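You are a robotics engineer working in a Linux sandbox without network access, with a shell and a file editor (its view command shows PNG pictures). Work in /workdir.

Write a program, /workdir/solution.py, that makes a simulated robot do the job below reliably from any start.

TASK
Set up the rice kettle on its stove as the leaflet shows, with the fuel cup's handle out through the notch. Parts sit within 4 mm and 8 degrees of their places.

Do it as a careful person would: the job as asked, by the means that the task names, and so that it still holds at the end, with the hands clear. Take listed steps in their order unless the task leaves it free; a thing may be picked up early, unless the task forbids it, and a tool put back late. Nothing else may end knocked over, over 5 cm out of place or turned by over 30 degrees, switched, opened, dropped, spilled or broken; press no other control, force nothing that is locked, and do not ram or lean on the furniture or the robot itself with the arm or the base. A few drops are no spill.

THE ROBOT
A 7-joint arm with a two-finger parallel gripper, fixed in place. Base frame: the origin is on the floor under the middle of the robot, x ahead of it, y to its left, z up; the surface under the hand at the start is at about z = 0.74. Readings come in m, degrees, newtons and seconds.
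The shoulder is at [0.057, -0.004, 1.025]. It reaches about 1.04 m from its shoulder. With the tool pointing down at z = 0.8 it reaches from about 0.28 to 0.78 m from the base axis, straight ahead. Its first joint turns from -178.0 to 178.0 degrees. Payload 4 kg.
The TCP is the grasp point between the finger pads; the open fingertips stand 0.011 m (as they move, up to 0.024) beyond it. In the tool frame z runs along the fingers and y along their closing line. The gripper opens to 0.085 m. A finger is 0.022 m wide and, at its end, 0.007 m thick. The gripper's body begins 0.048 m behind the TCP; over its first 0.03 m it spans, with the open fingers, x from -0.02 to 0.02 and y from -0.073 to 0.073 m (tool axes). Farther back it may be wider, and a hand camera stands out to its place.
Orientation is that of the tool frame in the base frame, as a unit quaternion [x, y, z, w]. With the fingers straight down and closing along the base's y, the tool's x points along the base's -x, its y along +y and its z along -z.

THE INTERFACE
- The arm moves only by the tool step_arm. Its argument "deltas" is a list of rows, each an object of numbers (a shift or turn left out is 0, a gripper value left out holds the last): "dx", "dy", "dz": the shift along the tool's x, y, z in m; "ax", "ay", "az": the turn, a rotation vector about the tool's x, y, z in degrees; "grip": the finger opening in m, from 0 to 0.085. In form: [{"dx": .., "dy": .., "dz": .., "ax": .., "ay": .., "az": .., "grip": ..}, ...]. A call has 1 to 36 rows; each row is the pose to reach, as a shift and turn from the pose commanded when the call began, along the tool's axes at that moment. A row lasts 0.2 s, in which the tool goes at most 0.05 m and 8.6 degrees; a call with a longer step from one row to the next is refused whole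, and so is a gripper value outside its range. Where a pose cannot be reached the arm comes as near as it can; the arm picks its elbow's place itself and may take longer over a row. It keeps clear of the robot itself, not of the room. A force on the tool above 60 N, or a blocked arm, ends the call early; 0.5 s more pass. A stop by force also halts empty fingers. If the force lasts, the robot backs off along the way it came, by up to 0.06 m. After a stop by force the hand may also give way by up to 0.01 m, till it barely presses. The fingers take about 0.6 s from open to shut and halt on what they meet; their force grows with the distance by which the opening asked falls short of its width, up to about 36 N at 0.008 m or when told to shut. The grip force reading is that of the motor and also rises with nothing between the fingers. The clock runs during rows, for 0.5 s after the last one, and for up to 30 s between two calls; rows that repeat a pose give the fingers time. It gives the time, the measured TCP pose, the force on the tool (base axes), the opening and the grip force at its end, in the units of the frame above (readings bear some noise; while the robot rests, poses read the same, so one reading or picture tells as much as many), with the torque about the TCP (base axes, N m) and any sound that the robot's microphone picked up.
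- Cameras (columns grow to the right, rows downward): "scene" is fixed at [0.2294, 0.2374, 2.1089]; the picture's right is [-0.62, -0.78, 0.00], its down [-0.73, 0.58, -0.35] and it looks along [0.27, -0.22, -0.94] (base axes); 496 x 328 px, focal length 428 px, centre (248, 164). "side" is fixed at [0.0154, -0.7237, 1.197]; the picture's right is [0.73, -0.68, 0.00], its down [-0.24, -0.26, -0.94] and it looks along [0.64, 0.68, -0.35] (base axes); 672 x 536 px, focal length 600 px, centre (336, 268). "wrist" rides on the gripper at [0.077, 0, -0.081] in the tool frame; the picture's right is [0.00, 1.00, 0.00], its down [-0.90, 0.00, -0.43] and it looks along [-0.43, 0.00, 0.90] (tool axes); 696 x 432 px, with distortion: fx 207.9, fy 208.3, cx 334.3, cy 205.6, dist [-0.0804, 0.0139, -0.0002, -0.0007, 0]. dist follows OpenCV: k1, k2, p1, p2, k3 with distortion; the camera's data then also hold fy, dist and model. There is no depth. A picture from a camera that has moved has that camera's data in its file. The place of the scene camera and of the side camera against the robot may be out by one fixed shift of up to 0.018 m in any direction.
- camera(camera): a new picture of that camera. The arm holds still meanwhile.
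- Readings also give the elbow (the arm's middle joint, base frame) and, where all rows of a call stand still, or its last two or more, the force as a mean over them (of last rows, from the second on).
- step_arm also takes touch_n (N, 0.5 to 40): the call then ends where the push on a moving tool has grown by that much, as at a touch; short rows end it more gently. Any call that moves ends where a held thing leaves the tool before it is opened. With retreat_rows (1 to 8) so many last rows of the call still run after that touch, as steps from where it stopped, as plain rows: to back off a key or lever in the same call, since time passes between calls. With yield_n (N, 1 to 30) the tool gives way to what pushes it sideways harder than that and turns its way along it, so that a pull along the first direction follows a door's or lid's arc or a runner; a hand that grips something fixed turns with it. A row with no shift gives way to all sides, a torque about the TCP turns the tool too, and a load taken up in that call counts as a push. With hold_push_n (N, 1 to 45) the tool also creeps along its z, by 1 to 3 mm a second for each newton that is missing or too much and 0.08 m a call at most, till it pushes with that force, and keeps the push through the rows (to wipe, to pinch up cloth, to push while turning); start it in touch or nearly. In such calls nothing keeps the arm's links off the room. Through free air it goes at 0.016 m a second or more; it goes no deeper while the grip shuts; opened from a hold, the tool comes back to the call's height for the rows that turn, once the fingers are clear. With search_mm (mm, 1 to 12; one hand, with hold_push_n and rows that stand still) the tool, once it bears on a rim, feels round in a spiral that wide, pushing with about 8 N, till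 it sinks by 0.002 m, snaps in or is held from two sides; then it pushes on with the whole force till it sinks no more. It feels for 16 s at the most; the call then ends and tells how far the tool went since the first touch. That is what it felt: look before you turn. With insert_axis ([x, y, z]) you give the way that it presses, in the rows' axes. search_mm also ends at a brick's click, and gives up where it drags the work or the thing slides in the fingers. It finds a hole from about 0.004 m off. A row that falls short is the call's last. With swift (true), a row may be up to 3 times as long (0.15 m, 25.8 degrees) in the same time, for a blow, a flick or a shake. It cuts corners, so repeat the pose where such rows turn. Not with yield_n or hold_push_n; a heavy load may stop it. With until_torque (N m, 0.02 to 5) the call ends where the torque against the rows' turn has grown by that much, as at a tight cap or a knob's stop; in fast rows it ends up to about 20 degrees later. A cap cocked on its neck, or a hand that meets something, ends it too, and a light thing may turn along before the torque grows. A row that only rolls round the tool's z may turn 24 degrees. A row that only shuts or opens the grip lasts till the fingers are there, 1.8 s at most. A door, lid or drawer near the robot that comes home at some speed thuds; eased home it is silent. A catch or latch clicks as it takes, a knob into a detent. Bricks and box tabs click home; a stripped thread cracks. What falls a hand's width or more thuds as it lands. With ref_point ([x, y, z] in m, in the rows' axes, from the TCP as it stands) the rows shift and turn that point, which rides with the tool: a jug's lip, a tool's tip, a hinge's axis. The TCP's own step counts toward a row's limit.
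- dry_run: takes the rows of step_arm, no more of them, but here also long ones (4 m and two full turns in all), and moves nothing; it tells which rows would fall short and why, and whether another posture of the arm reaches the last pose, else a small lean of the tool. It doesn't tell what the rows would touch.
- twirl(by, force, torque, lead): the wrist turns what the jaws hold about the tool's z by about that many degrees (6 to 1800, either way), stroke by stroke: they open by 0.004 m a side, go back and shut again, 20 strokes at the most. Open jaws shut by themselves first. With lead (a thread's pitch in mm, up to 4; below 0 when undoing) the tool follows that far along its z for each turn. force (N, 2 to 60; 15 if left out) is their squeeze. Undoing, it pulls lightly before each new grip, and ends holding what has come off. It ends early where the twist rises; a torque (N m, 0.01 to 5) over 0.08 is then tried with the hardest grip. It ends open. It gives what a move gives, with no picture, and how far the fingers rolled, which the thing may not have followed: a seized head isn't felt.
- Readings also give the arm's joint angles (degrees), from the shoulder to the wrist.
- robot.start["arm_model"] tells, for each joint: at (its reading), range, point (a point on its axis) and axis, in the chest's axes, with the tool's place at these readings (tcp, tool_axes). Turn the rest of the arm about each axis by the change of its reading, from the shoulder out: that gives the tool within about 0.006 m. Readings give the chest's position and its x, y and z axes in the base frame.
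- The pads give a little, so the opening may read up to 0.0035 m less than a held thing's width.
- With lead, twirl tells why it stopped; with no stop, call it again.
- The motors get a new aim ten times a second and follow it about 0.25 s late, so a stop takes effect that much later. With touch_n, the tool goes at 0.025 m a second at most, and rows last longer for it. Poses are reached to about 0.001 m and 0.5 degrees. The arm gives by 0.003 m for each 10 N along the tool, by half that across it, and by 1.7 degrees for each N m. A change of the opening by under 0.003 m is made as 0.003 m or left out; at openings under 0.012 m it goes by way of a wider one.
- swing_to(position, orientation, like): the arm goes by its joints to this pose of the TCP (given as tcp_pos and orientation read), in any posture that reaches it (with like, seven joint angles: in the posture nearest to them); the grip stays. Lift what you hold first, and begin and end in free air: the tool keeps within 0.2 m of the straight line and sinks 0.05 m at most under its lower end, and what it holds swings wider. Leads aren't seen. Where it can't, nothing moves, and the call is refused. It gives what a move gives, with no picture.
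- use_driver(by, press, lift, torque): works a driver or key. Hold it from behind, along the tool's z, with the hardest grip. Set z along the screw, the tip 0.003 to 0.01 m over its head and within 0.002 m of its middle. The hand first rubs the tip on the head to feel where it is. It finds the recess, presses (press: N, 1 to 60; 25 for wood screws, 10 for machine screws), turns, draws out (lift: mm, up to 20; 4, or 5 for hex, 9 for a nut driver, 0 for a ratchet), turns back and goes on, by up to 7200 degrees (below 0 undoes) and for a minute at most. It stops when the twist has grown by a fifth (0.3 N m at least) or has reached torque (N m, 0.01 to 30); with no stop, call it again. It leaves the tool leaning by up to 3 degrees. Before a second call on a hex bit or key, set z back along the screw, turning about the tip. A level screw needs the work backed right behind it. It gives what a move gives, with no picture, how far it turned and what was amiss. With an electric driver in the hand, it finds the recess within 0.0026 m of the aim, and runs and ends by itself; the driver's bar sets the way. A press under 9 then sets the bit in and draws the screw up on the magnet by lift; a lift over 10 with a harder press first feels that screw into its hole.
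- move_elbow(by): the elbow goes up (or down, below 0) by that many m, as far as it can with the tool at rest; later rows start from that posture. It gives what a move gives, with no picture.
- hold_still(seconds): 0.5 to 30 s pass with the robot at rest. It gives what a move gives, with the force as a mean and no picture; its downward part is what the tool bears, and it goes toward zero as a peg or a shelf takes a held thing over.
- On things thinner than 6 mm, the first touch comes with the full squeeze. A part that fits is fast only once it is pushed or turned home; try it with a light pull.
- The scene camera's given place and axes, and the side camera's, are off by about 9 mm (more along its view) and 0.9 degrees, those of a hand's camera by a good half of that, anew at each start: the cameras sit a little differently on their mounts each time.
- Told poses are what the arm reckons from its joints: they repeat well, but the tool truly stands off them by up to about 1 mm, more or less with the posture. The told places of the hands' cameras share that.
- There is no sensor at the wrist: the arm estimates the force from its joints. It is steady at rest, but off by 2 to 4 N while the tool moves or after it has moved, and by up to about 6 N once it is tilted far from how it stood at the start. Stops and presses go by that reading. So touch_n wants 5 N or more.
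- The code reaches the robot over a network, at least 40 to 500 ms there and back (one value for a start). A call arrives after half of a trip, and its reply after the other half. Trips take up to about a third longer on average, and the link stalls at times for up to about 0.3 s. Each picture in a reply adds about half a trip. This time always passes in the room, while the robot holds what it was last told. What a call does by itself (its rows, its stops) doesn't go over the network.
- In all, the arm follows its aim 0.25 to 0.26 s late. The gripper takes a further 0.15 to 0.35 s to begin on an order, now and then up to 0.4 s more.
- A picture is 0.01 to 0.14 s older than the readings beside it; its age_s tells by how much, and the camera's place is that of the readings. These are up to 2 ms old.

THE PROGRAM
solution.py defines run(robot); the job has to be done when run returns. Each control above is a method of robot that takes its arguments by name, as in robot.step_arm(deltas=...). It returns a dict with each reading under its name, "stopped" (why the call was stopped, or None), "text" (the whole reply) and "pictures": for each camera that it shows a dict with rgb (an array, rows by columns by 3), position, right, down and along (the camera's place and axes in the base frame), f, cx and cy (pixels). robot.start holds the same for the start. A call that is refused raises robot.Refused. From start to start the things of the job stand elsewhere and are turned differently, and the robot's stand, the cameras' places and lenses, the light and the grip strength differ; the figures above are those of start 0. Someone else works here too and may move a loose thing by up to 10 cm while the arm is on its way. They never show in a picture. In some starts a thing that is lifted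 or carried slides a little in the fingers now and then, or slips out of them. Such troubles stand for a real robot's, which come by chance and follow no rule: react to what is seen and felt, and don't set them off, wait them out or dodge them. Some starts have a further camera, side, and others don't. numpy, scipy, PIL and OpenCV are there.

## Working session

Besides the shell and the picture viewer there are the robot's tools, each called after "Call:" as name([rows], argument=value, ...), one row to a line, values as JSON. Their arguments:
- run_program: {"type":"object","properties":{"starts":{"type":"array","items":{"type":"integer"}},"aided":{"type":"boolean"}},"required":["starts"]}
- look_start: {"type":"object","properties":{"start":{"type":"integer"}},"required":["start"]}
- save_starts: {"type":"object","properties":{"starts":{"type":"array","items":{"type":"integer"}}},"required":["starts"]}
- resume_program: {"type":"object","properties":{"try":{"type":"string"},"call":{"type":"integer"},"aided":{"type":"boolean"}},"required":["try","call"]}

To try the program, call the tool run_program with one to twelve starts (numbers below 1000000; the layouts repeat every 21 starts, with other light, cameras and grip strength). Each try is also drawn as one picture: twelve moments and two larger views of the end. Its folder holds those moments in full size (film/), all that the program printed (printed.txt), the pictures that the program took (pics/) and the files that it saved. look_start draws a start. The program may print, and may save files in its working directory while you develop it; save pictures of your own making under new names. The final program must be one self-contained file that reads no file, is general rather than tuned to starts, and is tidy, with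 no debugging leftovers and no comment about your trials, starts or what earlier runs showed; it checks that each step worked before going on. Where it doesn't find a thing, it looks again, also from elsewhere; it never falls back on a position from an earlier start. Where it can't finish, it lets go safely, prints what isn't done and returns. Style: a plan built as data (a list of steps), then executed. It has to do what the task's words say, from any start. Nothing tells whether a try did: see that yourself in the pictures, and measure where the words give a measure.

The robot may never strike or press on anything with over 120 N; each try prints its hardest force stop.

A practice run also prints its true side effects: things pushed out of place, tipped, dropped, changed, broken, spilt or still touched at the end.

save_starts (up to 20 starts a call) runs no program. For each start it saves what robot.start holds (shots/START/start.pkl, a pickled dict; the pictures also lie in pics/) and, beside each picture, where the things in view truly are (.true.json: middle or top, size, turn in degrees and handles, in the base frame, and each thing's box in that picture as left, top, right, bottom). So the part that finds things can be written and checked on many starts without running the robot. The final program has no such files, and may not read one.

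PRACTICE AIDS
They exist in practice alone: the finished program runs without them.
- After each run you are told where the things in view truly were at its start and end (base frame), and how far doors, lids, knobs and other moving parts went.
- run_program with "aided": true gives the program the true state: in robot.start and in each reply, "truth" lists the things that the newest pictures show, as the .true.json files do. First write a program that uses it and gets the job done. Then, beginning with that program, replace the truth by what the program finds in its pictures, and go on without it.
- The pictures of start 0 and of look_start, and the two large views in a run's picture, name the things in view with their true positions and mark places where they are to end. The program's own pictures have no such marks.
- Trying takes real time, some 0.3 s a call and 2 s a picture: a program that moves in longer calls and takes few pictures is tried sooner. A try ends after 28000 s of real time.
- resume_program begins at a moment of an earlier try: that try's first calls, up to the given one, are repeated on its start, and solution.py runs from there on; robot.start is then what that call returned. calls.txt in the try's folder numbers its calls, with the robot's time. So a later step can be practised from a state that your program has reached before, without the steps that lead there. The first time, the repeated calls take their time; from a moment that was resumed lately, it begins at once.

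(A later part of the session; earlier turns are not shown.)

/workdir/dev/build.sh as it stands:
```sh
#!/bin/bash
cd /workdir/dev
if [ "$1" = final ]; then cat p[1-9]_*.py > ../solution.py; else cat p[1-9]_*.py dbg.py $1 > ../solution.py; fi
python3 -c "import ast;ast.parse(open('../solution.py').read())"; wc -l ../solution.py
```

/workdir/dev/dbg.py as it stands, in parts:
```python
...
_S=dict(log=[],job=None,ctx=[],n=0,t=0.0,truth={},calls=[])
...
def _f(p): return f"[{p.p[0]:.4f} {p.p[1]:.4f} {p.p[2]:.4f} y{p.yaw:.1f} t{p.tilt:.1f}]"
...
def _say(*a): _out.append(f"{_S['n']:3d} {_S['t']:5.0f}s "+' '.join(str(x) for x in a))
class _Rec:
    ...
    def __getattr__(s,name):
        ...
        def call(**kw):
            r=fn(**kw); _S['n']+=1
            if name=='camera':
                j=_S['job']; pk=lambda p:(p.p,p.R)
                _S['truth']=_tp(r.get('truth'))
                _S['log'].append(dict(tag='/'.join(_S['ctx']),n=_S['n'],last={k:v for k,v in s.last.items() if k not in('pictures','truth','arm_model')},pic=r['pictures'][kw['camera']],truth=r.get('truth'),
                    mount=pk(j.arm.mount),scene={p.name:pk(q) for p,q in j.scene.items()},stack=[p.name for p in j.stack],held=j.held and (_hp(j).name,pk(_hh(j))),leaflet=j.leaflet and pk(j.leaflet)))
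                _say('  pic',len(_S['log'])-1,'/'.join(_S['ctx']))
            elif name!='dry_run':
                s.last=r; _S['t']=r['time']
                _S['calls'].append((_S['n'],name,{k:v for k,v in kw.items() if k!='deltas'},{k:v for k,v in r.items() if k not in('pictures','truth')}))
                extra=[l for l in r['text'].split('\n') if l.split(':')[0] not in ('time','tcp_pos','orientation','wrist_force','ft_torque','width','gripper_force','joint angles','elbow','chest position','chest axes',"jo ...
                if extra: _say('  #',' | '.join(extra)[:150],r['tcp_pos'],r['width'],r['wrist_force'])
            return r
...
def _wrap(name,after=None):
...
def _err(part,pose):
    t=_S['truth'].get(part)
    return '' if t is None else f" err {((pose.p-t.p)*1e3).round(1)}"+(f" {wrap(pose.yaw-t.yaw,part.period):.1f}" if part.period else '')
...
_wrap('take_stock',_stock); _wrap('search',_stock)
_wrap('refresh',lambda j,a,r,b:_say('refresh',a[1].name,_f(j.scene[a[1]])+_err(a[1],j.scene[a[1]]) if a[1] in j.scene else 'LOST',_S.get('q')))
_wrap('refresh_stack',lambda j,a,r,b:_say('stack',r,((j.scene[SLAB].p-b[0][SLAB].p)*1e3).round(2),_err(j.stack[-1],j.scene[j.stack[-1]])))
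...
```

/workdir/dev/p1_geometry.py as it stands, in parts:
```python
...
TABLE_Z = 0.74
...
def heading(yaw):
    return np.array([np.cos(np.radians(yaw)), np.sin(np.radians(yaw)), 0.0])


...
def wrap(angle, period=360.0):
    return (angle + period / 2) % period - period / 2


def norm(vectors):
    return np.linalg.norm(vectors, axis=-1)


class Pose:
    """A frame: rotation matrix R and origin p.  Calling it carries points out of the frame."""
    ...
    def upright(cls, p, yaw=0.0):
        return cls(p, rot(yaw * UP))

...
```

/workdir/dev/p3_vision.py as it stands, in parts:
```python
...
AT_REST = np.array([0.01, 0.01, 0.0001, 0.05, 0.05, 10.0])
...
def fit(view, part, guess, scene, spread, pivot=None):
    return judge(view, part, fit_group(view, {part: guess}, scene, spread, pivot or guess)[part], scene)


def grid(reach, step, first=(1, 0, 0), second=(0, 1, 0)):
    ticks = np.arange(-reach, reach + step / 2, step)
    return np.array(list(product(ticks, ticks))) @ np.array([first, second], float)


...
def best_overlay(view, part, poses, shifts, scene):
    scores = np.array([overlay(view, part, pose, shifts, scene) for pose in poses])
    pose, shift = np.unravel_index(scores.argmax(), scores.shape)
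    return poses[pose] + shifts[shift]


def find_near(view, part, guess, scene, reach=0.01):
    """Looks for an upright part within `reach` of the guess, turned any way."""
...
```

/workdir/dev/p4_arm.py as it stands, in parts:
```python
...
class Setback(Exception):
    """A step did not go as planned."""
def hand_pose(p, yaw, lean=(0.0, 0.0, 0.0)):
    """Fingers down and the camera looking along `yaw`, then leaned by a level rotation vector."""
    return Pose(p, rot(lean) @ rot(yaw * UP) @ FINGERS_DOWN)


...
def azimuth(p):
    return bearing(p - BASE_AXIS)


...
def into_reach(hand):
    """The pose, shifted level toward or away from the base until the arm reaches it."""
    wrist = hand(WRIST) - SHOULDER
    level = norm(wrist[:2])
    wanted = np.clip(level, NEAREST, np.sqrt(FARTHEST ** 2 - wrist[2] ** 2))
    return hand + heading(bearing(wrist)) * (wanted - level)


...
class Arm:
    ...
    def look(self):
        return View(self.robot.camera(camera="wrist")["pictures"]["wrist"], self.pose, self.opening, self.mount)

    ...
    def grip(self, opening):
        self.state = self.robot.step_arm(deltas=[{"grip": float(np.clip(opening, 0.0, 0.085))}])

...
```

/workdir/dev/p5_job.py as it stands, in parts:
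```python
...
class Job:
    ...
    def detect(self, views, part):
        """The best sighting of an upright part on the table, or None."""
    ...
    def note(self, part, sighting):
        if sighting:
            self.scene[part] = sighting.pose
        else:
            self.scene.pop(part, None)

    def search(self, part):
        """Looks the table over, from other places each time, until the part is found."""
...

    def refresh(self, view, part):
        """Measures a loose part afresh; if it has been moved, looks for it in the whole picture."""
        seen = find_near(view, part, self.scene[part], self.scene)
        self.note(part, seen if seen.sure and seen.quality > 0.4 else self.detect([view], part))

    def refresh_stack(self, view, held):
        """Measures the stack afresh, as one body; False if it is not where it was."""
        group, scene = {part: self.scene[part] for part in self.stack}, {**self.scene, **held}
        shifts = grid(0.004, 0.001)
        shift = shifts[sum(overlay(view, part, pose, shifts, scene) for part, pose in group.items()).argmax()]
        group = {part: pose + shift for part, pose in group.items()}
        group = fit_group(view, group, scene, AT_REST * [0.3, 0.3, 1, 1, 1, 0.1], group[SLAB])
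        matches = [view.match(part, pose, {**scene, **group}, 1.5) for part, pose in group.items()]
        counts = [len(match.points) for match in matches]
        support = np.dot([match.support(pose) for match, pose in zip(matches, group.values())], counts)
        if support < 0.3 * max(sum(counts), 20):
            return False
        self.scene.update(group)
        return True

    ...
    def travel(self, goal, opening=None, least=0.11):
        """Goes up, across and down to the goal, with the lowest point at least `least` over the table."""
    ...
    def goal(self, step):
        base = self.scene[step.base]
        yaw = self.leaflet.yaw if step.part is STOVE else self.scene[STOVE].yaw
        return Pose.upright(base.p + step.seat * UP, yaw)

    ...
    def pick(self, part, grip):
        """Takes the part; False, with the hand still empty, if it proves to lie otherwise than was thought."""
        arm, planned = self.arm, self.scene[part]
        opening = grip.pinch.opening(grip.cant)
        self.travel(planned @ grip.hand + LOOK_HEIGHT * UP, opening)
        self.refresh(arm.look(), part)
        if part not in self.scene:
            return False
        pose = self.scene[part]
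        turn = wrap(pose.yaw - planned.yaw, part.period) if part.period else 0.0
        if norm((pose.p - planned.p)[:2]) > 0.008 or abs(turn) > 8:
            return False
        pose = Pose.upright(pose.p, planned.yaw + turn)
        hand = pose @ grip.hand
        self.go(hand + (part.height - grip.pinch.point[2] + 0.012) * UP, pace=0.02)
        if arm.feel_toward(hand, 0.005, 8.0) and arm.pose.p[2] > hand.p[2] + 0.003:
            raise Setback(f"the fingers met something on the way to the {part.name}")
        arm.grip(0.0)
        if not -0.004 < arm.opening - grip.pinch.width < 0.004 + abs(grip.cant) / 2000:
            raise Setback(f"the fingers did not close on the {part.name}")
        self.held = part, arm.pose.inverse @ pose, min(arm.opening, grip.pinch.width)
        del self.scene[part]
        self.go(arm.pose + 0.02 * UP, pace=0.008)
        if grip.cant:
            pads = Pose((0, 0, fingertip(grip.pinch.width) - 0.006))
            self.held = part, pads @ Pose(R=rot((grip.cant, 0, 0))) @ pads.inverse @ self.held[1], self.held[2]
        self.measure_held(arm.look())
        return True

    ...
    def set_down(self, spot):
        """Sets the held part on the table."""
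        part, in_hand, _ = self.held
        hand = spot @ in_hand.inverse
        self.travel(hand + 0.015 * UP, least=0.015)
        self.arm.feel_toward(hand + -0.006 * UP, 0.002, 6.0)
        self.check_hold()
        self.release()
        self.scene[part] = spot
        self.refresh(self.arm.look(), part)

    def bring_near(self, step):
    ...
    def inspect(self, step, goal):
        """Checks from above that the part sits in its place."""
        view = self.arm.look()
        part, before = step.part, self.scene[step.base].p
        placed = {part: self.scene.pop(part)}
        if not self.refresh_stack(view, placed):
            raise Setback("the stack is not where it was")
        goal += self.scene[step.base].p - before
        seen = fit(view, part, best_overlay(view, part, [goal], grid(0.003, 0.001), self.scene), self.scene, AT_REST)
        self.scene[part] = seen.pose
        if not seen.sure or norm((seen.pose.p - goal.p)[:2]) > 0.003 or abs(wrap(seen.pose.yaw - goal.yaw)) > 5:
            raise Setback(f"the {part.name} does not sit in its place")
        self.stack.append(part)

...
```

View /workdir/my/o.png

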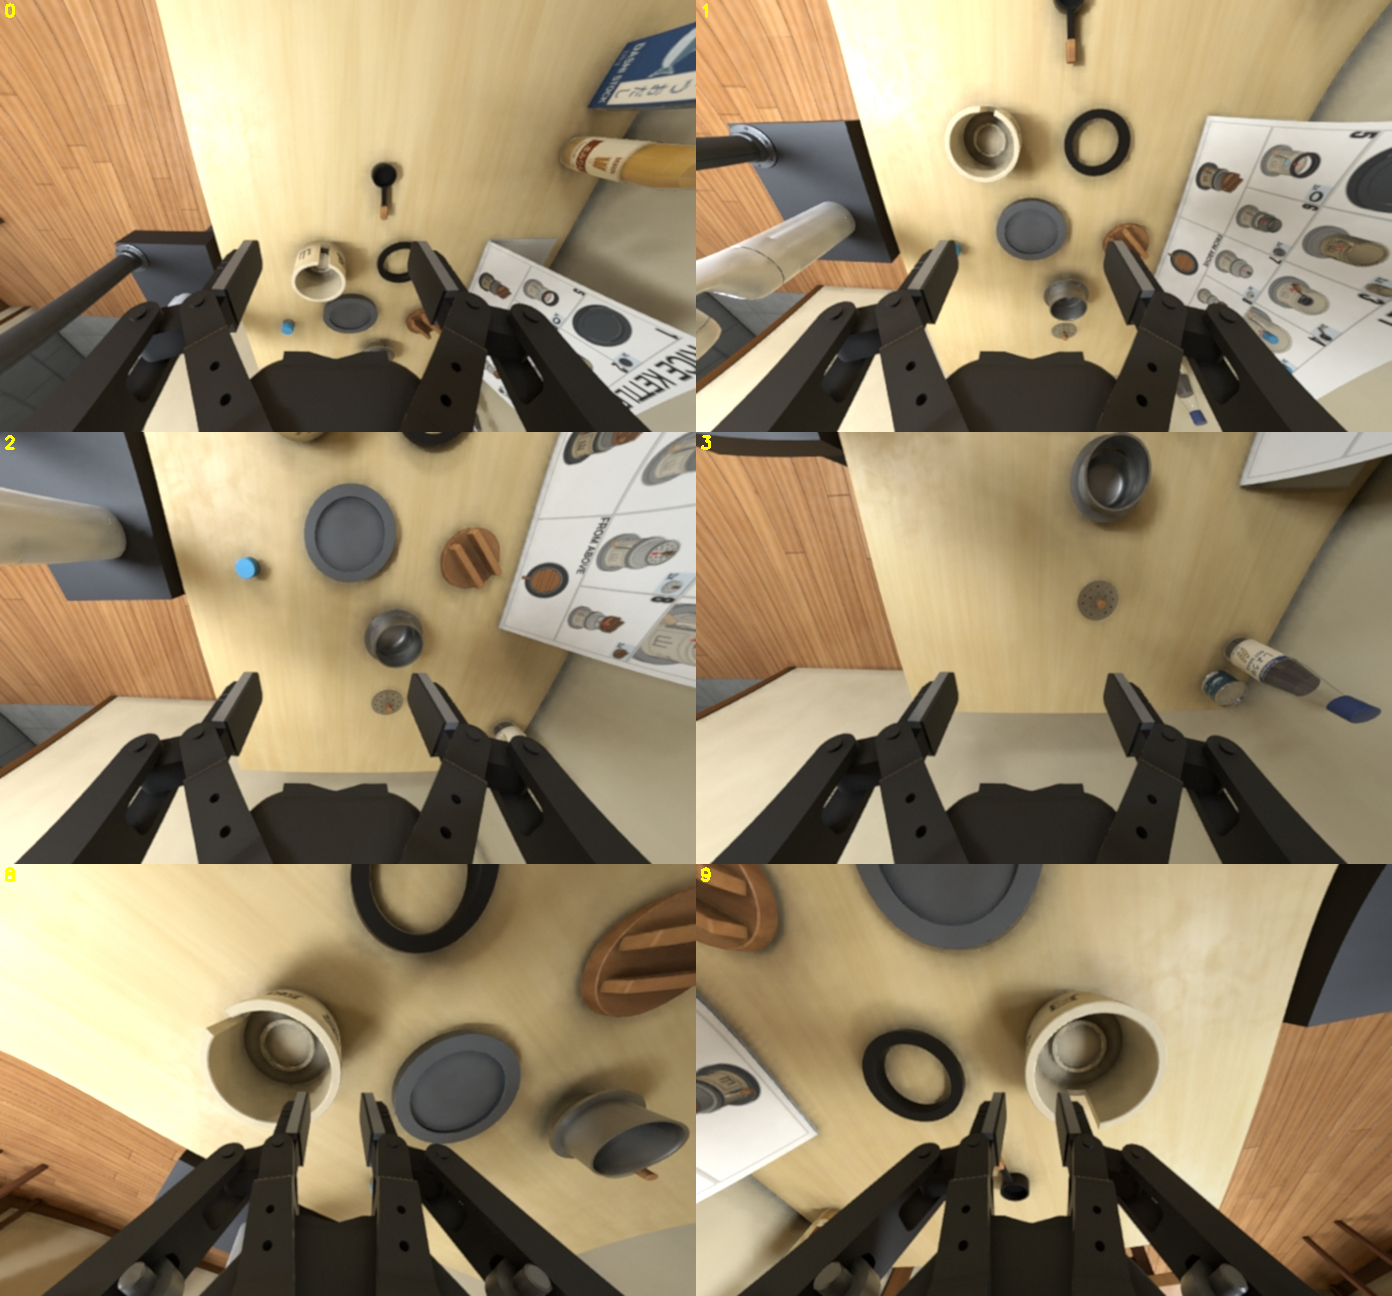

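```bash
cd /workdir/dev; python3 - <<'E'
s=open('p5_job.py').read()
old=s[s.index("    def refresh(self, view, part):"):s.index("    def refresh_stack")]
new='''    def look_down_on(self, place, top):
        """A picture with the camera straight over the place."""
        out = azimuth(place)
        self.travel(into_reach(hand_pose(np.r_[(place - 0.06 * heading(out))[:2], top + 0.09], out + 180)), 0.085)
        return self.arm.look()

    def locate(self, part):
        """Measures a loose part from above, following it if it has been moved."""
        for _ in range(5):
            if part not in self.scene:
                self.search(part)
            before = self.scene[part]
            view = self.look_down_on(before.p, TABLE_Z + part.height)
            seen = find_near(view, part, before, self.scene)
            self.note(part, seen if seen.sure and seen.quality > 0.4 else self.detect([view], part))
            if part in self.scene and norm((self.scene[part].p - before.p)[:2]) < 0.015:
                return
        raise Setback(f"the {part.name} could not be measured")

    def refresh(self, view, part):
        """Measures a loose part afresh; False if it is not where it was."""
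        guess = best_overlay(view, part, [self.scene[part]], grid(0.003, 0.001), self.scene)
        seen = fit(view, part, guess, self.scene, AT_REST * [0.3, 0.3, 1, 1, 1, 0.1])
        if seen.sure:
            self.scene[part] = seen.pose
        return seen.sure

'''
s=s.replace(old,new)
old=s[s.index("        self.refresh(arm.look(), part)\n        if part not in self.scene:"):s.index("        hand = pose @ grip.hand")]
new='''        if not self.refresh(arm.look(), part):
            return False
        pose = Pose.upright(self.scene[part].p, self.scene[part].yaw if part.period else planned.yaw)
'''
s=s.replace(old,new)
s=s.replace('''        self.scene[part] = spot
        self.refresh(self.arm.look(), part)
''','''        self.scene[part] = spot
''')
s=s.replace('''            if part not in self.scene:
                self.search(part)
            plan = self''','''            self.locate(part)
            plan = self''')
s=s.replace("abs(wrap(seen.pose.yaw - goal.yaw)) > 5","abs(wrap(seen.pose.yaw - goal.yaw)) > 5 and part.period")
open('p5_job.py','w').write(s)
s=open('dbg.py').read()
s=s.replace("_wrap('refresh',lambda j,a,r,b:_say('refresh',a[1].name,","_wrap('locate',lambda j,a,r,b:_say('locate',a[0].name,_f(j.scene[a[0]])+_err(a[0],j.scene[a[0]]),_S.get('q')))\n_wrap('refresh',lambda j,a,r,b:_say('refresh',r,a[1].name,")
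s=s.replace("if extra: _say","if extra and name!='move_elbow' and not extra[0].startswith('mean'): _say")
open('dbg.py','w').write(s)
E
./build.sh
```

```text
1248 ../solution.py
```

Call:
run_program(starts=[5], aided=true)

```text
start 5: the program ran to its end; ended at 290 s after 170 calls; force stops 0; side effects: none; picture: runs/007_start5/film.png
truly, at the start (base frame, m): round stove slab middle [0.524, -0.016, 0.749], turned 74.0 degrees; clay stove middle [0.445, 0.179, 0.78], turned 167.0 degrees; iron fuel cup middle [0.577, 0.361, 0.753], turned 5.0 degrees; blue fuel block middle [0.341, -0.069, 0.755], turned 171.0 degrees; iron stove ring middle [0.643, 0.176, 0.749], turned -172.0 degrees; flanged rice kettle middle [0.616, -0.198, 0.776], turned -91.0 degrees; steamer insert middle [0.634, -0.395, 0.755], turned 99.0 degrees; wooden kettle lid middle [0.746, -0.048, 0.761], turned -46.0 degrees
truly, at the end (base frame, m): round stove slab middle [0.524, -0.017, 0.749], turned 74.0 degrees; clay stove middle [0.524, -0.017, 0.792], turned -90.0 degrees; iron fuel cup middle [0.489, -0.016, 0.773], turned -91.0 degrees; blue fuel block middle [0.525, -0.016, 0.783], turned -176.0 degrees; iron stove ring middle [0.523, -0.017, 0.833], turned 173.0 degrees; flanged rice kettle middle [0.523, -0.018, 0.848], turned -77.0 degrees; steamer insert middle [0.522, -0.018, 0.861], turned 128.0 degrees; wooden kettle lid middle [0.523, -0.017, 0.899], turned -91.0 degrees
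The rice kettle is set up.
```

```bash
cd /workdir/runs/007_start5; grep -v ' pic ' trace.txt | cut -c1-170
```

```text
 17    32s mount [-0.6   2.71 -2.1 ] [-0.19  0.03 -0.16] leaflet [0.8550 -0.0700 0.7400 y180.0 t0.0]
 17    32s     slab [0.5239 -0.0178 0.7397 y6.1 t0.0]
 17    32s     fuel block [0.3408 -0.0696 0.7400 y0.0 t0.0]
 17    32s     lid [0.7455 -0.0509 0.7400 y43.9 t0.0]
 17    32s     ring [0.6431 0.1733 0.7400 y-4.2 t0.0]
 17    32s     fuel cup [0.5753 0.3935 0.7400 y-86.3 t0.0]
 17    32s     kettle [0.6163 -0.2015 0.7400 y-0.2 t0.0]
 17    32s     stove [0.4450 0.1777 0.7400 y-7.6 t0.0]
 17    32s     steamer [0.6327 -0.3972 0.7400 y0.0 t0.0]
 19    46s locate stove [0.4450 0.1783 0.7400 y77.4 t0.0] err [-0.  -0.7 -0. ] 0.4 q0.48 s0.63
 21    52s refresh True stove [0.4453 0.1780 0.7400 y77.4 t0.0] err [ 0.3 -1.  -0. ] 0.4 q0.57 s0.53
 26    60s held [ 0.3 -0.1 -1.1] [-0.4 -0.  -0.2] q0.50 s0.33 w 0.0072  err [ 0.1 -0.4  1.6] 0.6
 26    60s pick stove True J [30.4, 36.0, 14.6, 99.7, -11.7, 45.8, -113.0] lean 0
 30    68s held [-0.8 -0.2  1.3] [0.1 0.1 0.4] q0.47 s0.33 w 0.0072  err [-0.2 -0.7  0. ] -0.6
 30    68s stack True [0.36 0.26 0.  ]  err [ 0.3 -1.5 -0.3]
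 33    73s   # stopped in row 9: the force on the tool changed by as much as was asked; the commanded pose now lies on the row's line, as far along as the tool got [0.523
 33    73s seated stove [-1.2  0.2  0.1] [-0.4, 0.1, -2.1]
 37    78s stack True [-0.72 -0.27  0.  ]  err [-0.5 -1.8 -0.3]
 37    78s inspect stove [-0.4  0.1  0. ] -1.2 q0.60 s0.56  err [-0.9 -0.7 -0.2] -1.2
 40    83s locate fuel cup [0.5747 0.3950 0.7400 y-85.0 t0.0] err [ 0.8 -0.8 -0. ] 0.0 q0.70 s0.69
 45    91s refresh True fuel cup [0.5745 0.3950 0.7400 y-85.1 t0.0] err [ 0.6 -0.8 -0. ] -0.1 q0.71 s0.69
 50    98s held [0.4 0.3 0.7] [-0.  -0.4  0.3] q0.87 s0.52 w 0.014  err [ 1.  -0.5 -0.8] -0.4
 50    98s pick fuel cup True J [26.7, 55.2, -9.4, 66.9, 8.8, 58.6, 58.2] lean 0
 54   106s held [-0.1 -0.2 -0.8] [ 0.   0.6 -0.1] q0.71 s0.52 w 0.014  err [-0.1 -0.9  1.8] -0.5
 54   106s stack True [ 0.48  0.47 -0.01]  err [-0.4 -0.2 -0.3] -1.2
 57   115s   # stopped in row 9: the force on the tool changed by as much as was asked; the commanded pose now lies on the row's line, as far along as the tool got [0.445
 57   115s seated fuel cup [-0.1 -0.1  0.3] [1.3, -1.1, 1.5]
 61   120s stack True [-0.54 -0.07 -0.  ]  err [-0.9 -0.3 -0.3] -1.1
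 61   120s inspect fuel cup [ 1.  0. -0.] 0.3 q0.46 s0.54  err [ 0.  -0.7 -0.3] 0.2
 63   122s locate fuel block [0.3408 -0.0688 0.7400 y0.1 t0.0] err [-0.2  0.2 -0. ] q0.64 s0.74
 66   126s refresh True fuel block [0.3408 -0.0690 0.7400 y0.1 t0.0] err [-0.2  0.  -0. ] q0.64 s0.75
 71   133s held [0.7 0.3 0.9] [-0.   3.1 -0.1] q0.64 s0.47 w 0.0356  err [-0.5 -0.7 -1.1]
 71   133s pick fuel block True J [-9.3, 24.5, 5.9, 134.1, -6.0, 21.8, 50.5] lean 0
 75   140s held [-0.   0.  -0.8] [ 0.  -0.6 -0. ] q0.59 s0.44 w 0.0356  err [-1.1 -1.4  1.2]
 75   140s stack True [0.29 0.23 0.01]  err [ 0.3 -0.4 -0.2] 0.2
 78   146s   # stopped in row 9: the force on the tool changed by as much as was asked; the commanded pose now lies on the row's line, as far along as the tool got [0.525
 78   146s seated fuel block [ 0.7 -0.   0.4] [1.0, 0.4, 0.2]
 82   151s stack True [ 0.08 -0.33  0.01]  err [ 0.4 -0.8 -0.2] 0.2
 82   151s inspect fuel block [0.2 0.4 0. ] 0.0 q0.72 s0.75  err [-0.4 -1.  -0.2]
 85   155s locate ring [0.6428 0.1748 0.7400 y-2.3 t0.0] err [-0.2 -1.2 -0. ] q0.67 s0.71
 89   160s refresh True ring [0.6425 0.1744 0.7400 y-2.3 t0.0] err [-0.5 -1.6  0. ] q0.64 s0.63
 94   167s held [-0.5 -0.4 -0.1] [ 0.4 -0.3  0.2] q0.70 s0.41 w 0.0176  err [ 0.1 -1.   1.8]
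 94   167s pick ring True J [26.0, 55.5, 9.9, 66.3, -9.6, 59.1, -2.5] lean 0
 98   174s held [0.1 0.1 0.2] [ 0.2  0.2 -0.1] q0.61 s0.41 w 0.0176  err [ 0.  -1.3  1.4]
 98   174s stack True [-0.58 -0.47  0.  ]  err [-1.  -1.5 -0.2]
101   180s   # stopped in row 10: the force on the tool changed by as much as was asked; the commanded pose now lies on the row's line, as far along as the tool got [0.52
101   180s seated ring [ 0.1 -0.3  0.9] [1.1, 0.2, -1.4]
105   185s stack True [ 0.05  0.14 -0.  ]  err [-0.9 -1.3 -0.2]
105   185s inspect ring [-0.7 -1.  -0. ] 0.0 q0.64 s0.64  err [-0.8 -1.7 -0.2]
107   188s locate kettle [0.6159 -0.1993 0.7400 y-0.7 t0.0] err [-0.1 -1.3  0. ] q0.58 s0.92
109   190s refresh True kettle [0.6160 -0.1990 0.7400 y-0.7 t0.0] err [ 0. -1.  0.] q0.63 s0.73
114   198s held [-0.3  0.2  0.3] [ 0.1 -0.4  0. ] q0.70 s0.42 w 0.0052  err [-1.3  0.1  0.3]
114   198s pick kettle True J [-14.8, 50.7, 18.3, 70.2, -15.7, 61.5, 18.8] lean 0
118   204s held [ 1.   0.8 -0.2] [-0.4  0.8  0.1] q0.69 s0.42 w 0.0052  err [ 0.3 -0.9  0.6]
118   204s stack True [0.09 0.81 0.  ]  err [-0.7 -0.9 -0.2]
121   211s   # stopped in row 9: the force on the tool changed by as much as was asked; the commanded pose now lies on the row's line, as far along as the tool got [0.521
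121   211s seated kettle [ 0.1 -0.6  0.5] [1.3, -1.0, -2.3]
125   216s stack True [ 0.28 -0.2   0.  ]  err [-0.4 -1.1 -0.2]
125   216s inspect kettle [-0.3 -0.2  0. ] -0.0 q0.72 s0.74  err [ 0.2 -0.3 -0.2]
129   222s locate steamer [0.6335 -0.3959 0.7400 y-0.1 t0.0] err [-0.5 -0.9 -0. ] q0.56 s1.00
132   227s refresh True steamer [0.6330 -0.3960 0.7400 y-0.1 t0.0] err [-1. -1.  0.] q0.53 s1.00
137   235s held [-0.3 -0.2 -0.4] [ 0.2 -0.1 -0. ] q0.53 s0.58 w 0.0156  err [-0.9 -1.4  0.4]
137   235s pick steamer True J [-35.6, 68.8, -3.7, 34.6, 3.8, 76.9, 93.2] lean 0
141   242s held [ 0.9 -0.2 -0.6] [-0.  -0.8 -0. ] q0.62 s0.61 w 0.0156  err [ 0.5 -0.5  1.3]
141   242s stack True [ 0.25 -0.71  0.01]  err [ 0.5 -1.  -0.2]
144   249s   # stopped in row 9: the force on the tool changed by as much as was asked; the commanded pose now lies on the row's line, as far along as the tool got [0.522
144   249s seated steamer [0.1 0.7 1. ] [2.0, -0.9, 1.2]
148   254s stack True [0.13 0.18 0.01]  err [-0.4 -0.8 -0.2]
148   254s inspect steamer [-0.8 -0.5  0. ] 0.0 q0.54 s0.80  err [-0.2 -1.2 -0.2]
151   260s locate lid [0.7454 -0.0494 0.7400 y43.7 t0.0] err [-0.6 -1.4  0. ] -0.3 q0.53 s0.65
154   264s refresh True lid [0.7451 -0.0493 0.7400 y43.7 t0.0] err [-0.9 -1.3  0. ] -0.3 q0.49 s0.77
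159   272s held [ 0.4  0.2 -1.1] [-0.1 -0.2  0. ] q0.43 s0.57 w 0.048  err [ 0.3 -1.3  0.6] -0.3
159   272s pick lid True J [0.1, 66.2, 15.1, 39.6, -14.2, 75.6, -36.6] lean 0
163   279s held [0.5 0.  0.6] [-0.1  2.8  0.4] q0.50 s0.58 w 0.048  err [-0.2 -1.8  0.5] -0.5
163   279s stack True [-0.1   0.15  0.  ]  err [-0.3 -1.1 -0.2]
166   285s   # stopped in row 10: the force on the tool changed by as much as was asked; the commanded pose now lies on the row's line, as far along as the tool got [0.52
166   285s seated lid [-0.   0.7  0. ] [1.6, -1.4, 0.1]
170   290s stack True [-0.01 -0.57  0.  ]  err [-0.3 -1.7 -0.2]
170   290s inspect lid [0.  0.3 0. ] -0.8 q0.61 s0.77  err [-0.5 -1.9 -0.2] -0.7
170   290s cpu 19
```

View /workdir/runs/007_start5/film.png

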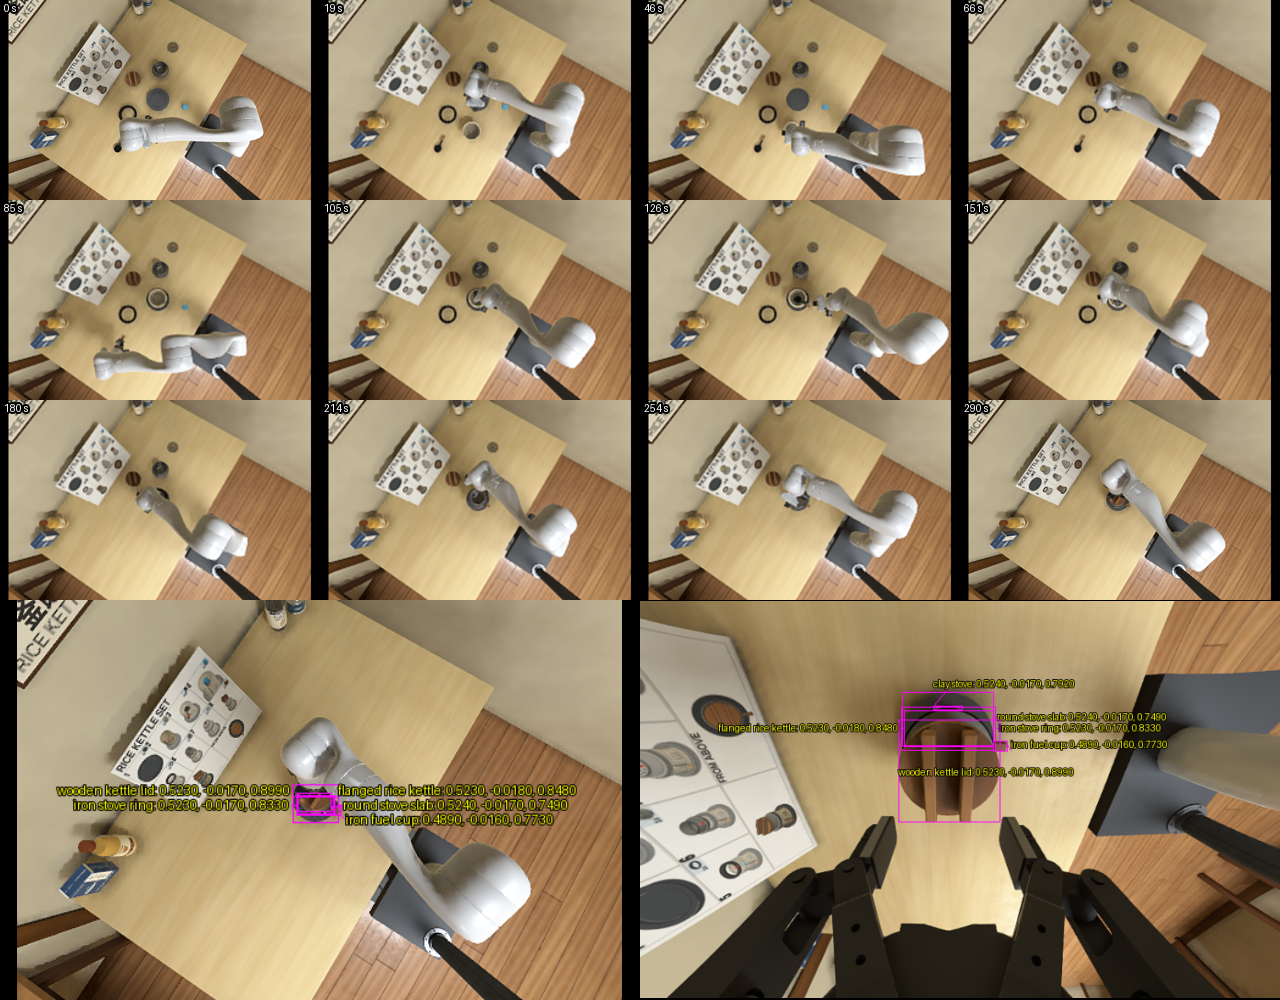

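Call:
run_program(starts=[0,1,2,3,4,6,7,8,9,10], aided=true)

```text
start 0: the program ran to its end; ended at 513 s after 286 calls; force stops 0; side effects: none; picture: runs/008_start0/film.png
truly, at the start (base frame, m): round stove slab middle [0.535, 0.011, 0.749], turned -85.0 degrees; clay stove middle [0.555, 0.176, 0.78], turned -87.0 degrees; iron fuel cup middle [0.618, 0.315, 0.753], turned 109.0 degrees; blue fuel block middle [0.52, -0.262, 0.755], turned -5.0 degrees; iron stove ring middle [0.723, 0.17, 0.749], turned -60.0 degrees; flanged rice kettle middle [0.484, -0.162, 0.776], turned -173.0 degrees; steamer insert middle [0.754, -0.395, 0.755], turned 27.0 degrees; wooden kettle lid middle [0.673, -0.199, 0.761], turned 142.0 degrees
truly, at the end (base frame, m): round stove slab middle [0.535, 0.011, 0.749], turned -85.0 degrees; clay stove middle [0.534, 0.012, 0.792], turned -92.0 degrees; iron fuel cup middle [0.5, 0.011, 0.773], turned -91.0 degrees; blue fuel block middle [0.535, 0.011, 0.783], turned -7.0 degrees; iron stove ring middle [0.534, 0.011, 0.833], turned -75.0 degrees; flanged rice kettle middle [0.534, 0.011, 0.848], turned -144.0 degrees; steamer insert middle [0.534, 0.011, 0.861], turned 56.0 degrees; wooden kettle lid middle [0.533, 0.011, 0.899], turned 89.0 degrees; leaflet middle [0.946, -0.056, 0.873], turned -89.0 degrees
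fuel cup: the fingers did not close on the fuel cup
fuel cup: the arm did not reach its pose
fuel block: the fuel block did not sink into its place
The rice kettle is set up.

start 1: the program ran to its end; ended at 425 s after 214 calls; force stops 0; side effects: none; picture: runs/008_start1/film.png
truly, at the start (base frame, m): round stove slab middle [0.578, 0.066, 0.749], turned 3.0 degrees; clay stove middle [0.491, 0.268, 0.78], turned -72.0 degrees; iron fuel cup middle [0.519, 0.436, 0.753], turned 39.0 degrees; blue fuel block middle [0.431, -0.203, 0.755], turned 128.0 degrees; iron stove ring middle [0.734, 0.243, 0.749], turned -96.0 degrees; flanged rice kettle middle [0.545, -0.128, 0.776], turned -17.0 degrees; steamer insert middle [0.714, -0.359, 0.755], turned 58.0 degrees; wooden kettle lid middle [0.749, -0.099, 0.761], turned 176.0 degrees
truly, at the end (base frame, m): round stove slab middle [0.578, 0.066, 0.749], turned 3.0 degrees; clay stove middle [0.577, 0.067, 0.792], turned -94.0 degrees; iron fuel cup middle [0.543, 0.07, 0.773], turned -93.0 degrees; blue fuel block middle [0.431, -0.203, 0.755], turned 128.0 degrees; iron stove ring middle [0.734, 0.243, 0.749], turned -96.0 degrees; flanged rice kettle middle [0.545, -0.128, 0.776], turned -17.0 degrees; steamer insert middle [0.714, -0.359, 0.755], turned 58.0 degrees; wooden kettle lid middle [0.749, -0.099, 0.761], turned 176.0 degrees
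fuel cup: the fuel cup does not sit in its place
fuel cup: the fuel cup was not found
fuel cup: the fuel cup was not found
fuel cup: the fuel cup was not found
fuel cup: the fuel cup was not found
fuel cup: the fuel cup was not found
Stopped: the fuel cup could not be set in its place. Not in place: fuel cup, fuel block, ring, kettle, steamer, lid

start 2: the program ran to its end; ended at 355 s after 194 calls; force stops 0; side effects: none; picture: runs/008_start2/film.png
truly, at the start (base frame, m): round stove slab middle [0.584, 0.029, 0.749], turned -74.0 degrees; clay stove middle [0.374, 0.266, 0.78], turned -12.0 degrees; iron fuel cup middle [0.669, 0.479, 0.753], turned 174.0 degrees; blue fuel block middle [0.722, -0.113, 0.755], turned -67.0 degrees; iron stove ring middle [0.699, 0.267, 0.749], turned 39.0 degrees; flanged rice kettle middle [0.457, -0.17, 0.776], turned 108.0 degrees; steamer insert middle [0.707, -0.288, 0.755], turned 157.0 degrees; wooden kettle lid middle [0.76, 0.084, 0.761], turned -178.0 degrees
truly, at the end (base frame, m): round stove slab middle [0.584, 0.029, 0.749], turned -74.0 degrees; clay stove middle [0.584, 0.029, 0.792], turned -92.0 degrees; iron fuel cup middle [0.55, 0.03, 0.773], turned -91.0 degrees; blue fuel block middle [0.586, 0.029, 0.783], turned -54.0 degrees; iron stove ring middle [0.585, 0.028, 0.833], turned 20.0 degrees; flanged rice kettle middle [0.585, 0.028, 0.848], turned 134.0 degrees; steamer insert middle [0.584, 0.028, 0.861], turned -175.0 degrees; wooden kettle lid middle [0.585, 0.028, 0.899], turned 88.0 degrees; leaflet middle [0.942, 0.094, 0.873], turned -90.0 degrees
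The rice kettle is set up.

start 3: the program ran to its end; ended at 341 s after 176 calls; force stops 0; side effects: none; picture: runs/008_start3/film.png
truly, at the start (base frame, m): round stove slab middle [0.44, 0.129, 0.749], turned 118.0 degrees; clay stove middle [0.669, 0.151, 0.78], turned -150.0 degrees; iron fuel cup middle [0.566, 0.377, 0.753], turned -96.0 degrees; blue fuel block middle [0.602, -0.415, 0.755], turned 74.0 degrees; iron stove ring middle [0.731, 0.333, 0.749], turned 73.0 degrees; flanged rice kettle middle [0.496, -0.11, 0.776], turned -91.0 degrees; steamer insert middle [0.683, -0.261, 0.755], turned -95.0 degrees; wooden kettle lid middle [0.738, -0.061, 0.761], turned -47.0 degrees
truly, at the end (base frame, m): round stove slab middle [0.44, 0.129, 0.749], turned 118.0 degrees; clay stove middle [0.439, 0.13, 0.792], turned -86.0 degrees; iron fuel cup middle [0.405, 0.128, 0.773], turned -85.0 degrees; blue fuel block middle [0.44, 0.132, 0.783], turned 121.0 degrees; iron stove ring middle [0.44, 0.131, 0.833], turned 69.0 degrees; flanged rice kettle middle [0.441, 0.131, 0.848], turned -60.0 degrees; steamer insert middle [0.44, 0.131, 0.861], turned -63.0 degrees; wooden kettle lid middle [0.441, 0.131, 0.899], turned -86.0 degrees
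The rice kettle is set up.

start 4: the program ran to its end; ended at 755 s after 336 calls; force stops 0; side effects: none; picture: runs/008_start4/film.png
truly, at the start (base frame, m): round stove slab middle [0.734, 0.004, 0.749], turned -101.0 degrees; clay stove middle [0.427, 0.035, 0.78], turned -83.0 degrees; iron fuel cup middle [0.447, 0.269, 0.753], turned -130.0 degrees; blue fuel block middle [0.678, -0.174, 0.755], turned 105.0 degrees; iron stove ring middle [0.697, 0.237, 0.749], turned 153.0 degrees; flanged rice kettle middle [0.521, -0.168, 0.776], turned 80.0 degrees; steamer insert middle [0.71, -0.317, 0.755], turned 89.0 degrees; wooden kettle lid middle [0.831, -0.3, 0.761], turned -104.0 degrees
truly, at the end (base frame, m): round stove slab middle [0.734, 0.004, 0.749], turned -101.0 degrees; clay stove middle [0.734, 0.004, 0.792], turned -92.0 degrees; iron fuel cup middle [0.701, 0.006, 0.773], turned -91.0 degrees; blue fuel block middle [0.678, -0.174, 0.755], turned 105.0 degrees; iron stove ring middle [0.697, 0.237, 0.749], turned 153.0 degrees; flanged rice kettle middle [0.521, -0.168, 0.776], turned 80.0 degrees; steamer insert middle [0.71, -0.317, 0.755], turned 89.0 degrees; wooden kettle lid middle [0.831, -0.3, 0.761], turned -104.0 degrees
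stove: the stove is not seen in the hand
fuel cup: the fuel cup does not sit in its place
fuel cup: the fuel cup was not found
fuel cup: the fuel cup was not found
fuel cup: the fuel cup was not found
fuel cup: the fuel cup was not found
fuel cup: the fuel cup was not found
Stopped: the fuel cup could not be set in its place. Not in place: fuel cup, fuel block, ring, kettle, steamer, lid

start 6: the program ran to its end; ended at 363 s after 196 calls; force stops 0; side effects: none; picture: runs/008_start6/film.png
truly, at the start (base frame, m): round stove slab middle [0.579, 0.0, 0.749], turned -90.0 degrees; clay stove middle [0.442, 0.183, 0.78], turned -164.0 degrees; iron fuel cup middle [0.508, 0.359, 0.753], turned 9.0 degrees; blue fuel block middle [0.596, -0.338, 0.755], turned -162.0 degrees; iron stove ring middle [0.732, 0.263, 0.749], turned 4.0 degrees; flanged rice kettle middle [0.392, -0.209, 0.776], turned -5.0 degrees; steamer insert middle [0.718, -0.325, 0.755], turned 121.0 degrees; wooden kettle lid middle [0.682, -0.164, 0.761], turned -70.0 degrees
truly, at the end (base frame, m): round stove slab middle [0.579, 0.0, 0.749], turned -90.0 degrees; clay stove middle [0.579, 0.001, 0.792], turned -95.0 degrees; iron fuel cup middle [0.545, 0.005, 0.773], turned -93.0 degrees; blue fuel block middle [0.58, 0.001, 0.783], turned -137.0 degrees; iron stove ring middle [0.58, 0.002, 0.833], turned -16.0 degrees; flanged rice kettle middle [0.579, 0.002, 0.848], turned 24.0 degrees; steamer insert middle [0.579, 0.002, 0.861], turned 145.0 degrees; wooden kettle lid middle [0.579, 0.002, 0.899], turned -94.0 degrees; leaflet middle [0.922, -0.057, 0.873], turned -93.0 degrees
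The rice kettle is set up.

start 7: the program ran to its end; ended at 387 s after 217 calls; force stops 0; side effects: none; picture: runs/008_start7/film.png
truly, at the start (base frame, m): round stove slab middle [0.64, 0.088, 0.749], turned 106.0 degrees; clay stove middle [0.393, 0.155, 0.78], turned 120.0 degrees; iron fuel cup middle [0.571, 0.385, 0.753], turned -46.0 degrees; blue fuel block middle [0.582, -0.192, 0.755], turned 43.0 degrees; iron stove ring middle [0.737, 0.369, 0.749], turned -80.0 degrees; flanged rice kettle middle [0.604, -0.087, 0.776], turned -177.0 degrees; steamer insert middle [0.533, -0.364, 0.755], turned 153.0 degrees; wooden kettle lid middle [0.754, -0.09, 0.761], turned -108.0 degrees
truly, at the end (base frame, m): round stove slab middle [0.64, 0.088, 0.749], turned 106.0 degrees; clay stove middle [0.641, 0.088, 0.792], turned -91.0 degrees; iron fuel cup middle [0.607, 0.088, 0.773], turned -90.0 degrees; blue fuel block middle [0.643, 0.088, 0.783], turned 73.0 degrees; iron stove ring middle [0.64, 0.087, 0.833], turned -99.0 degrees; flanged rice kettle middle [0.639, 0.088, 0.848], turned -159.0 degrees; steamer insert middle [0.64, 0.088, 0.861], turned -151.0 degrees; wooden kettle lid middle [0.64, 0.088, 0.899], turned -89.0 degrees; leaflet middle [0.941, 0.115, 0.873], turned -90.0 degrees
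steamer: the steamer slipped out of the fingers
The rice kettle is set up.

start 8: the program ran to its end; ended at 769 s after 462 calls; force stops 0; side effects: none; picture: runs/008_start8/film.png
truly, at the start (base frame, m): round stove slab middle [0.678, 0.099, 0.749], turned -171.0 degrees; clay stove middle [0.45, 0.315, 0.78], turned 85.0 degrees; iron fuel cup middle [0.671, 0.45, 0.753], turned 73.0 degrees; blue fuel block middle [0.737, -0.216, 0.755], turned 62.0 degrees; iron stove ring middle [0.677, 0.29, 0.749], turned -65.0 degrees; flanged rice kettle middle [0.486, -0.207, 0.776], turned -170.0 degrees; steamer insert middle [0.415, -0.023, 0.755], turned 70.0 degrees; wooden kettle lid middle [0.63, -0.117, 0.761], turned 96.0 degrees
truly, at the end (base frame, m): round stove slab middle [0.678, 0.099, 0.749], turned -171.0 degrees; clay stove middle [0.681, 0.101, 0.796], turned -93.0 degrees; iron fuel cup middle [0.647, 0.101, 0.776], turned -90.0 degrees; blue fuel block middle [0.68, 0.101, 0.787], turned 118.0 degrees; iron stove ring middle [0.679, 0.099, 0.837], turned -86.0 degrees; flanged rice kettle middle [0.679, 0.098, 0.852], turned -174.0 degrees; steamer insert middle [0.618, 0.277, 0.755], turned 27.0 degrees; wooden kettle lid middle [0.63, -0.117, 0.761], turned 96.0 degrees; leaflet middle [0.946, 0.072, 0.873], turned -91.0 degrees
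fuel block: the fuel block slipped out of the fingers
kettle: the kettle did not sink into its place
kettle: the kettle did not sink into its place
steamer: the steamer is not seen in the hand
steamer: the steamer did not sink into its place
steamer: the steamer did not sink into its place
steamer: the steamer did not sink into its place
steamer: the stack is not where it was
steamer: the stack is not where it was
Stopped: the steamer could not be set in its place. Not in place: steamer, lid

start 9: the program ran to its end; ended at 411 s after 236 calls; force stops 0; side effects: none; picture: runs/008_start9/film.png
truly, at the start (base frame, m): round stove slab middle [0.498, -0.043, 0.749], turned -12.0 degrees; clay stove middle [0.454, 0.133, 0.78], turned 90.0 degrees; iron fuel cup middle [0.541, 0.321, 0.753], turned 128.0 degrees; blue fuel block middle [0.589, -0.404, 0.755], turned 30.0 degrees; iron stove ring middle [0.761, 0.203, 0.749], turned -52.0 degrees; flanged rice kettle middle [0.405, -0.247, 0.776], turned 69.0 degrees; steamer insert middle [0.688, -0.025, 0.755], turned 30.0 degrees; wooden kettle lid middle [0.728, -0.405, 0.761], turned 68.0 degrees
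truly, at the end (base frame, m): round stove slab middle [0.498, -0.043, 0.749], turned -12.0 degrees; clay stove middle [0.498, -0.044, 0.792], turned -91.0 degrees; iron fuel cup middle [0.463, -0.044, 0.773], turned -90.0 degrees; blue fuel block middle [0.499, -0.044, 0.783], turned 58.0 degrees; iron stove ring middle [0.497, -0.044, 0.833], turned -74.0 degrees; flanged rice kettle middle [0.497, -0.044, 0.848], turned 94.0 degrees; steamer insert middle [0.497, -0.044, 0.861], turned 12.0 degrees; wooden kettle lid middle [0.497, -0.045, 0.899], turned 89.0 degrees
ring: the fingers did not close on the ring
steamer: the steamer is not seen in the hand
The rice kettle is set up.

start 10: the program ran to its end; ended at 359 s after 209 calls; force stops 0; side effects: none; picture: runs/008_start10/film.png
truly, at the start (base frame, m): round stove slab middle [0.539, -0.018, 0.749], turned -111.0 degrees; clay stove middle [0.503, 0.179, 0.78], turned 113.0 degrees; iron fuel cup middle [0.552, 0.373, 0.753], turned 116.0 degrees; blue fuel block middle [0.698, -0.462, 0.755], turned -167.0 degrees; iron stove ring middle [0.751, 0.064, 0.749], turned -176.0 degrees; flanged rice kettle middle [0.544, -0.215, 0.776], turned 84.0 degrees; steamer insert middle [0.611, -0.348, 0.755], turned 92.0 degrees; wooden kettle lid middle [0.789, -0.302, 0.761], turned 33.0 degrees
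truly, at the end (base frame, m): round stove slab middle [0.539, -0.018, 0.749], turned -111.0 degrees; clay stove middle [0.539, -0.018, 0.792], turned -92.0 degrees; iron fuel cup middle [0.504, -0.017, 0.773], turned -91.0 degrees; blue fuel block middle [0.54, -0.018, 0.783], turned -124.0 degrees; iron stove ring middle [0.539, -0.017, 0.833], turned 177.0 degrees; flanged rice kettle middle [0.539, -0.017, 0.848], turned 112.0 degrees; steamer insert middle [0.539, -0.017, 0.861], turned 118.0 degrees; wooden kettle lid middle [0.539, -0.016, 0.899], turned 87.0 degrees; leaflet middle [0.933, 0.039, 0.873], turned -91.0 degrees
The rice kettle is set up.
```

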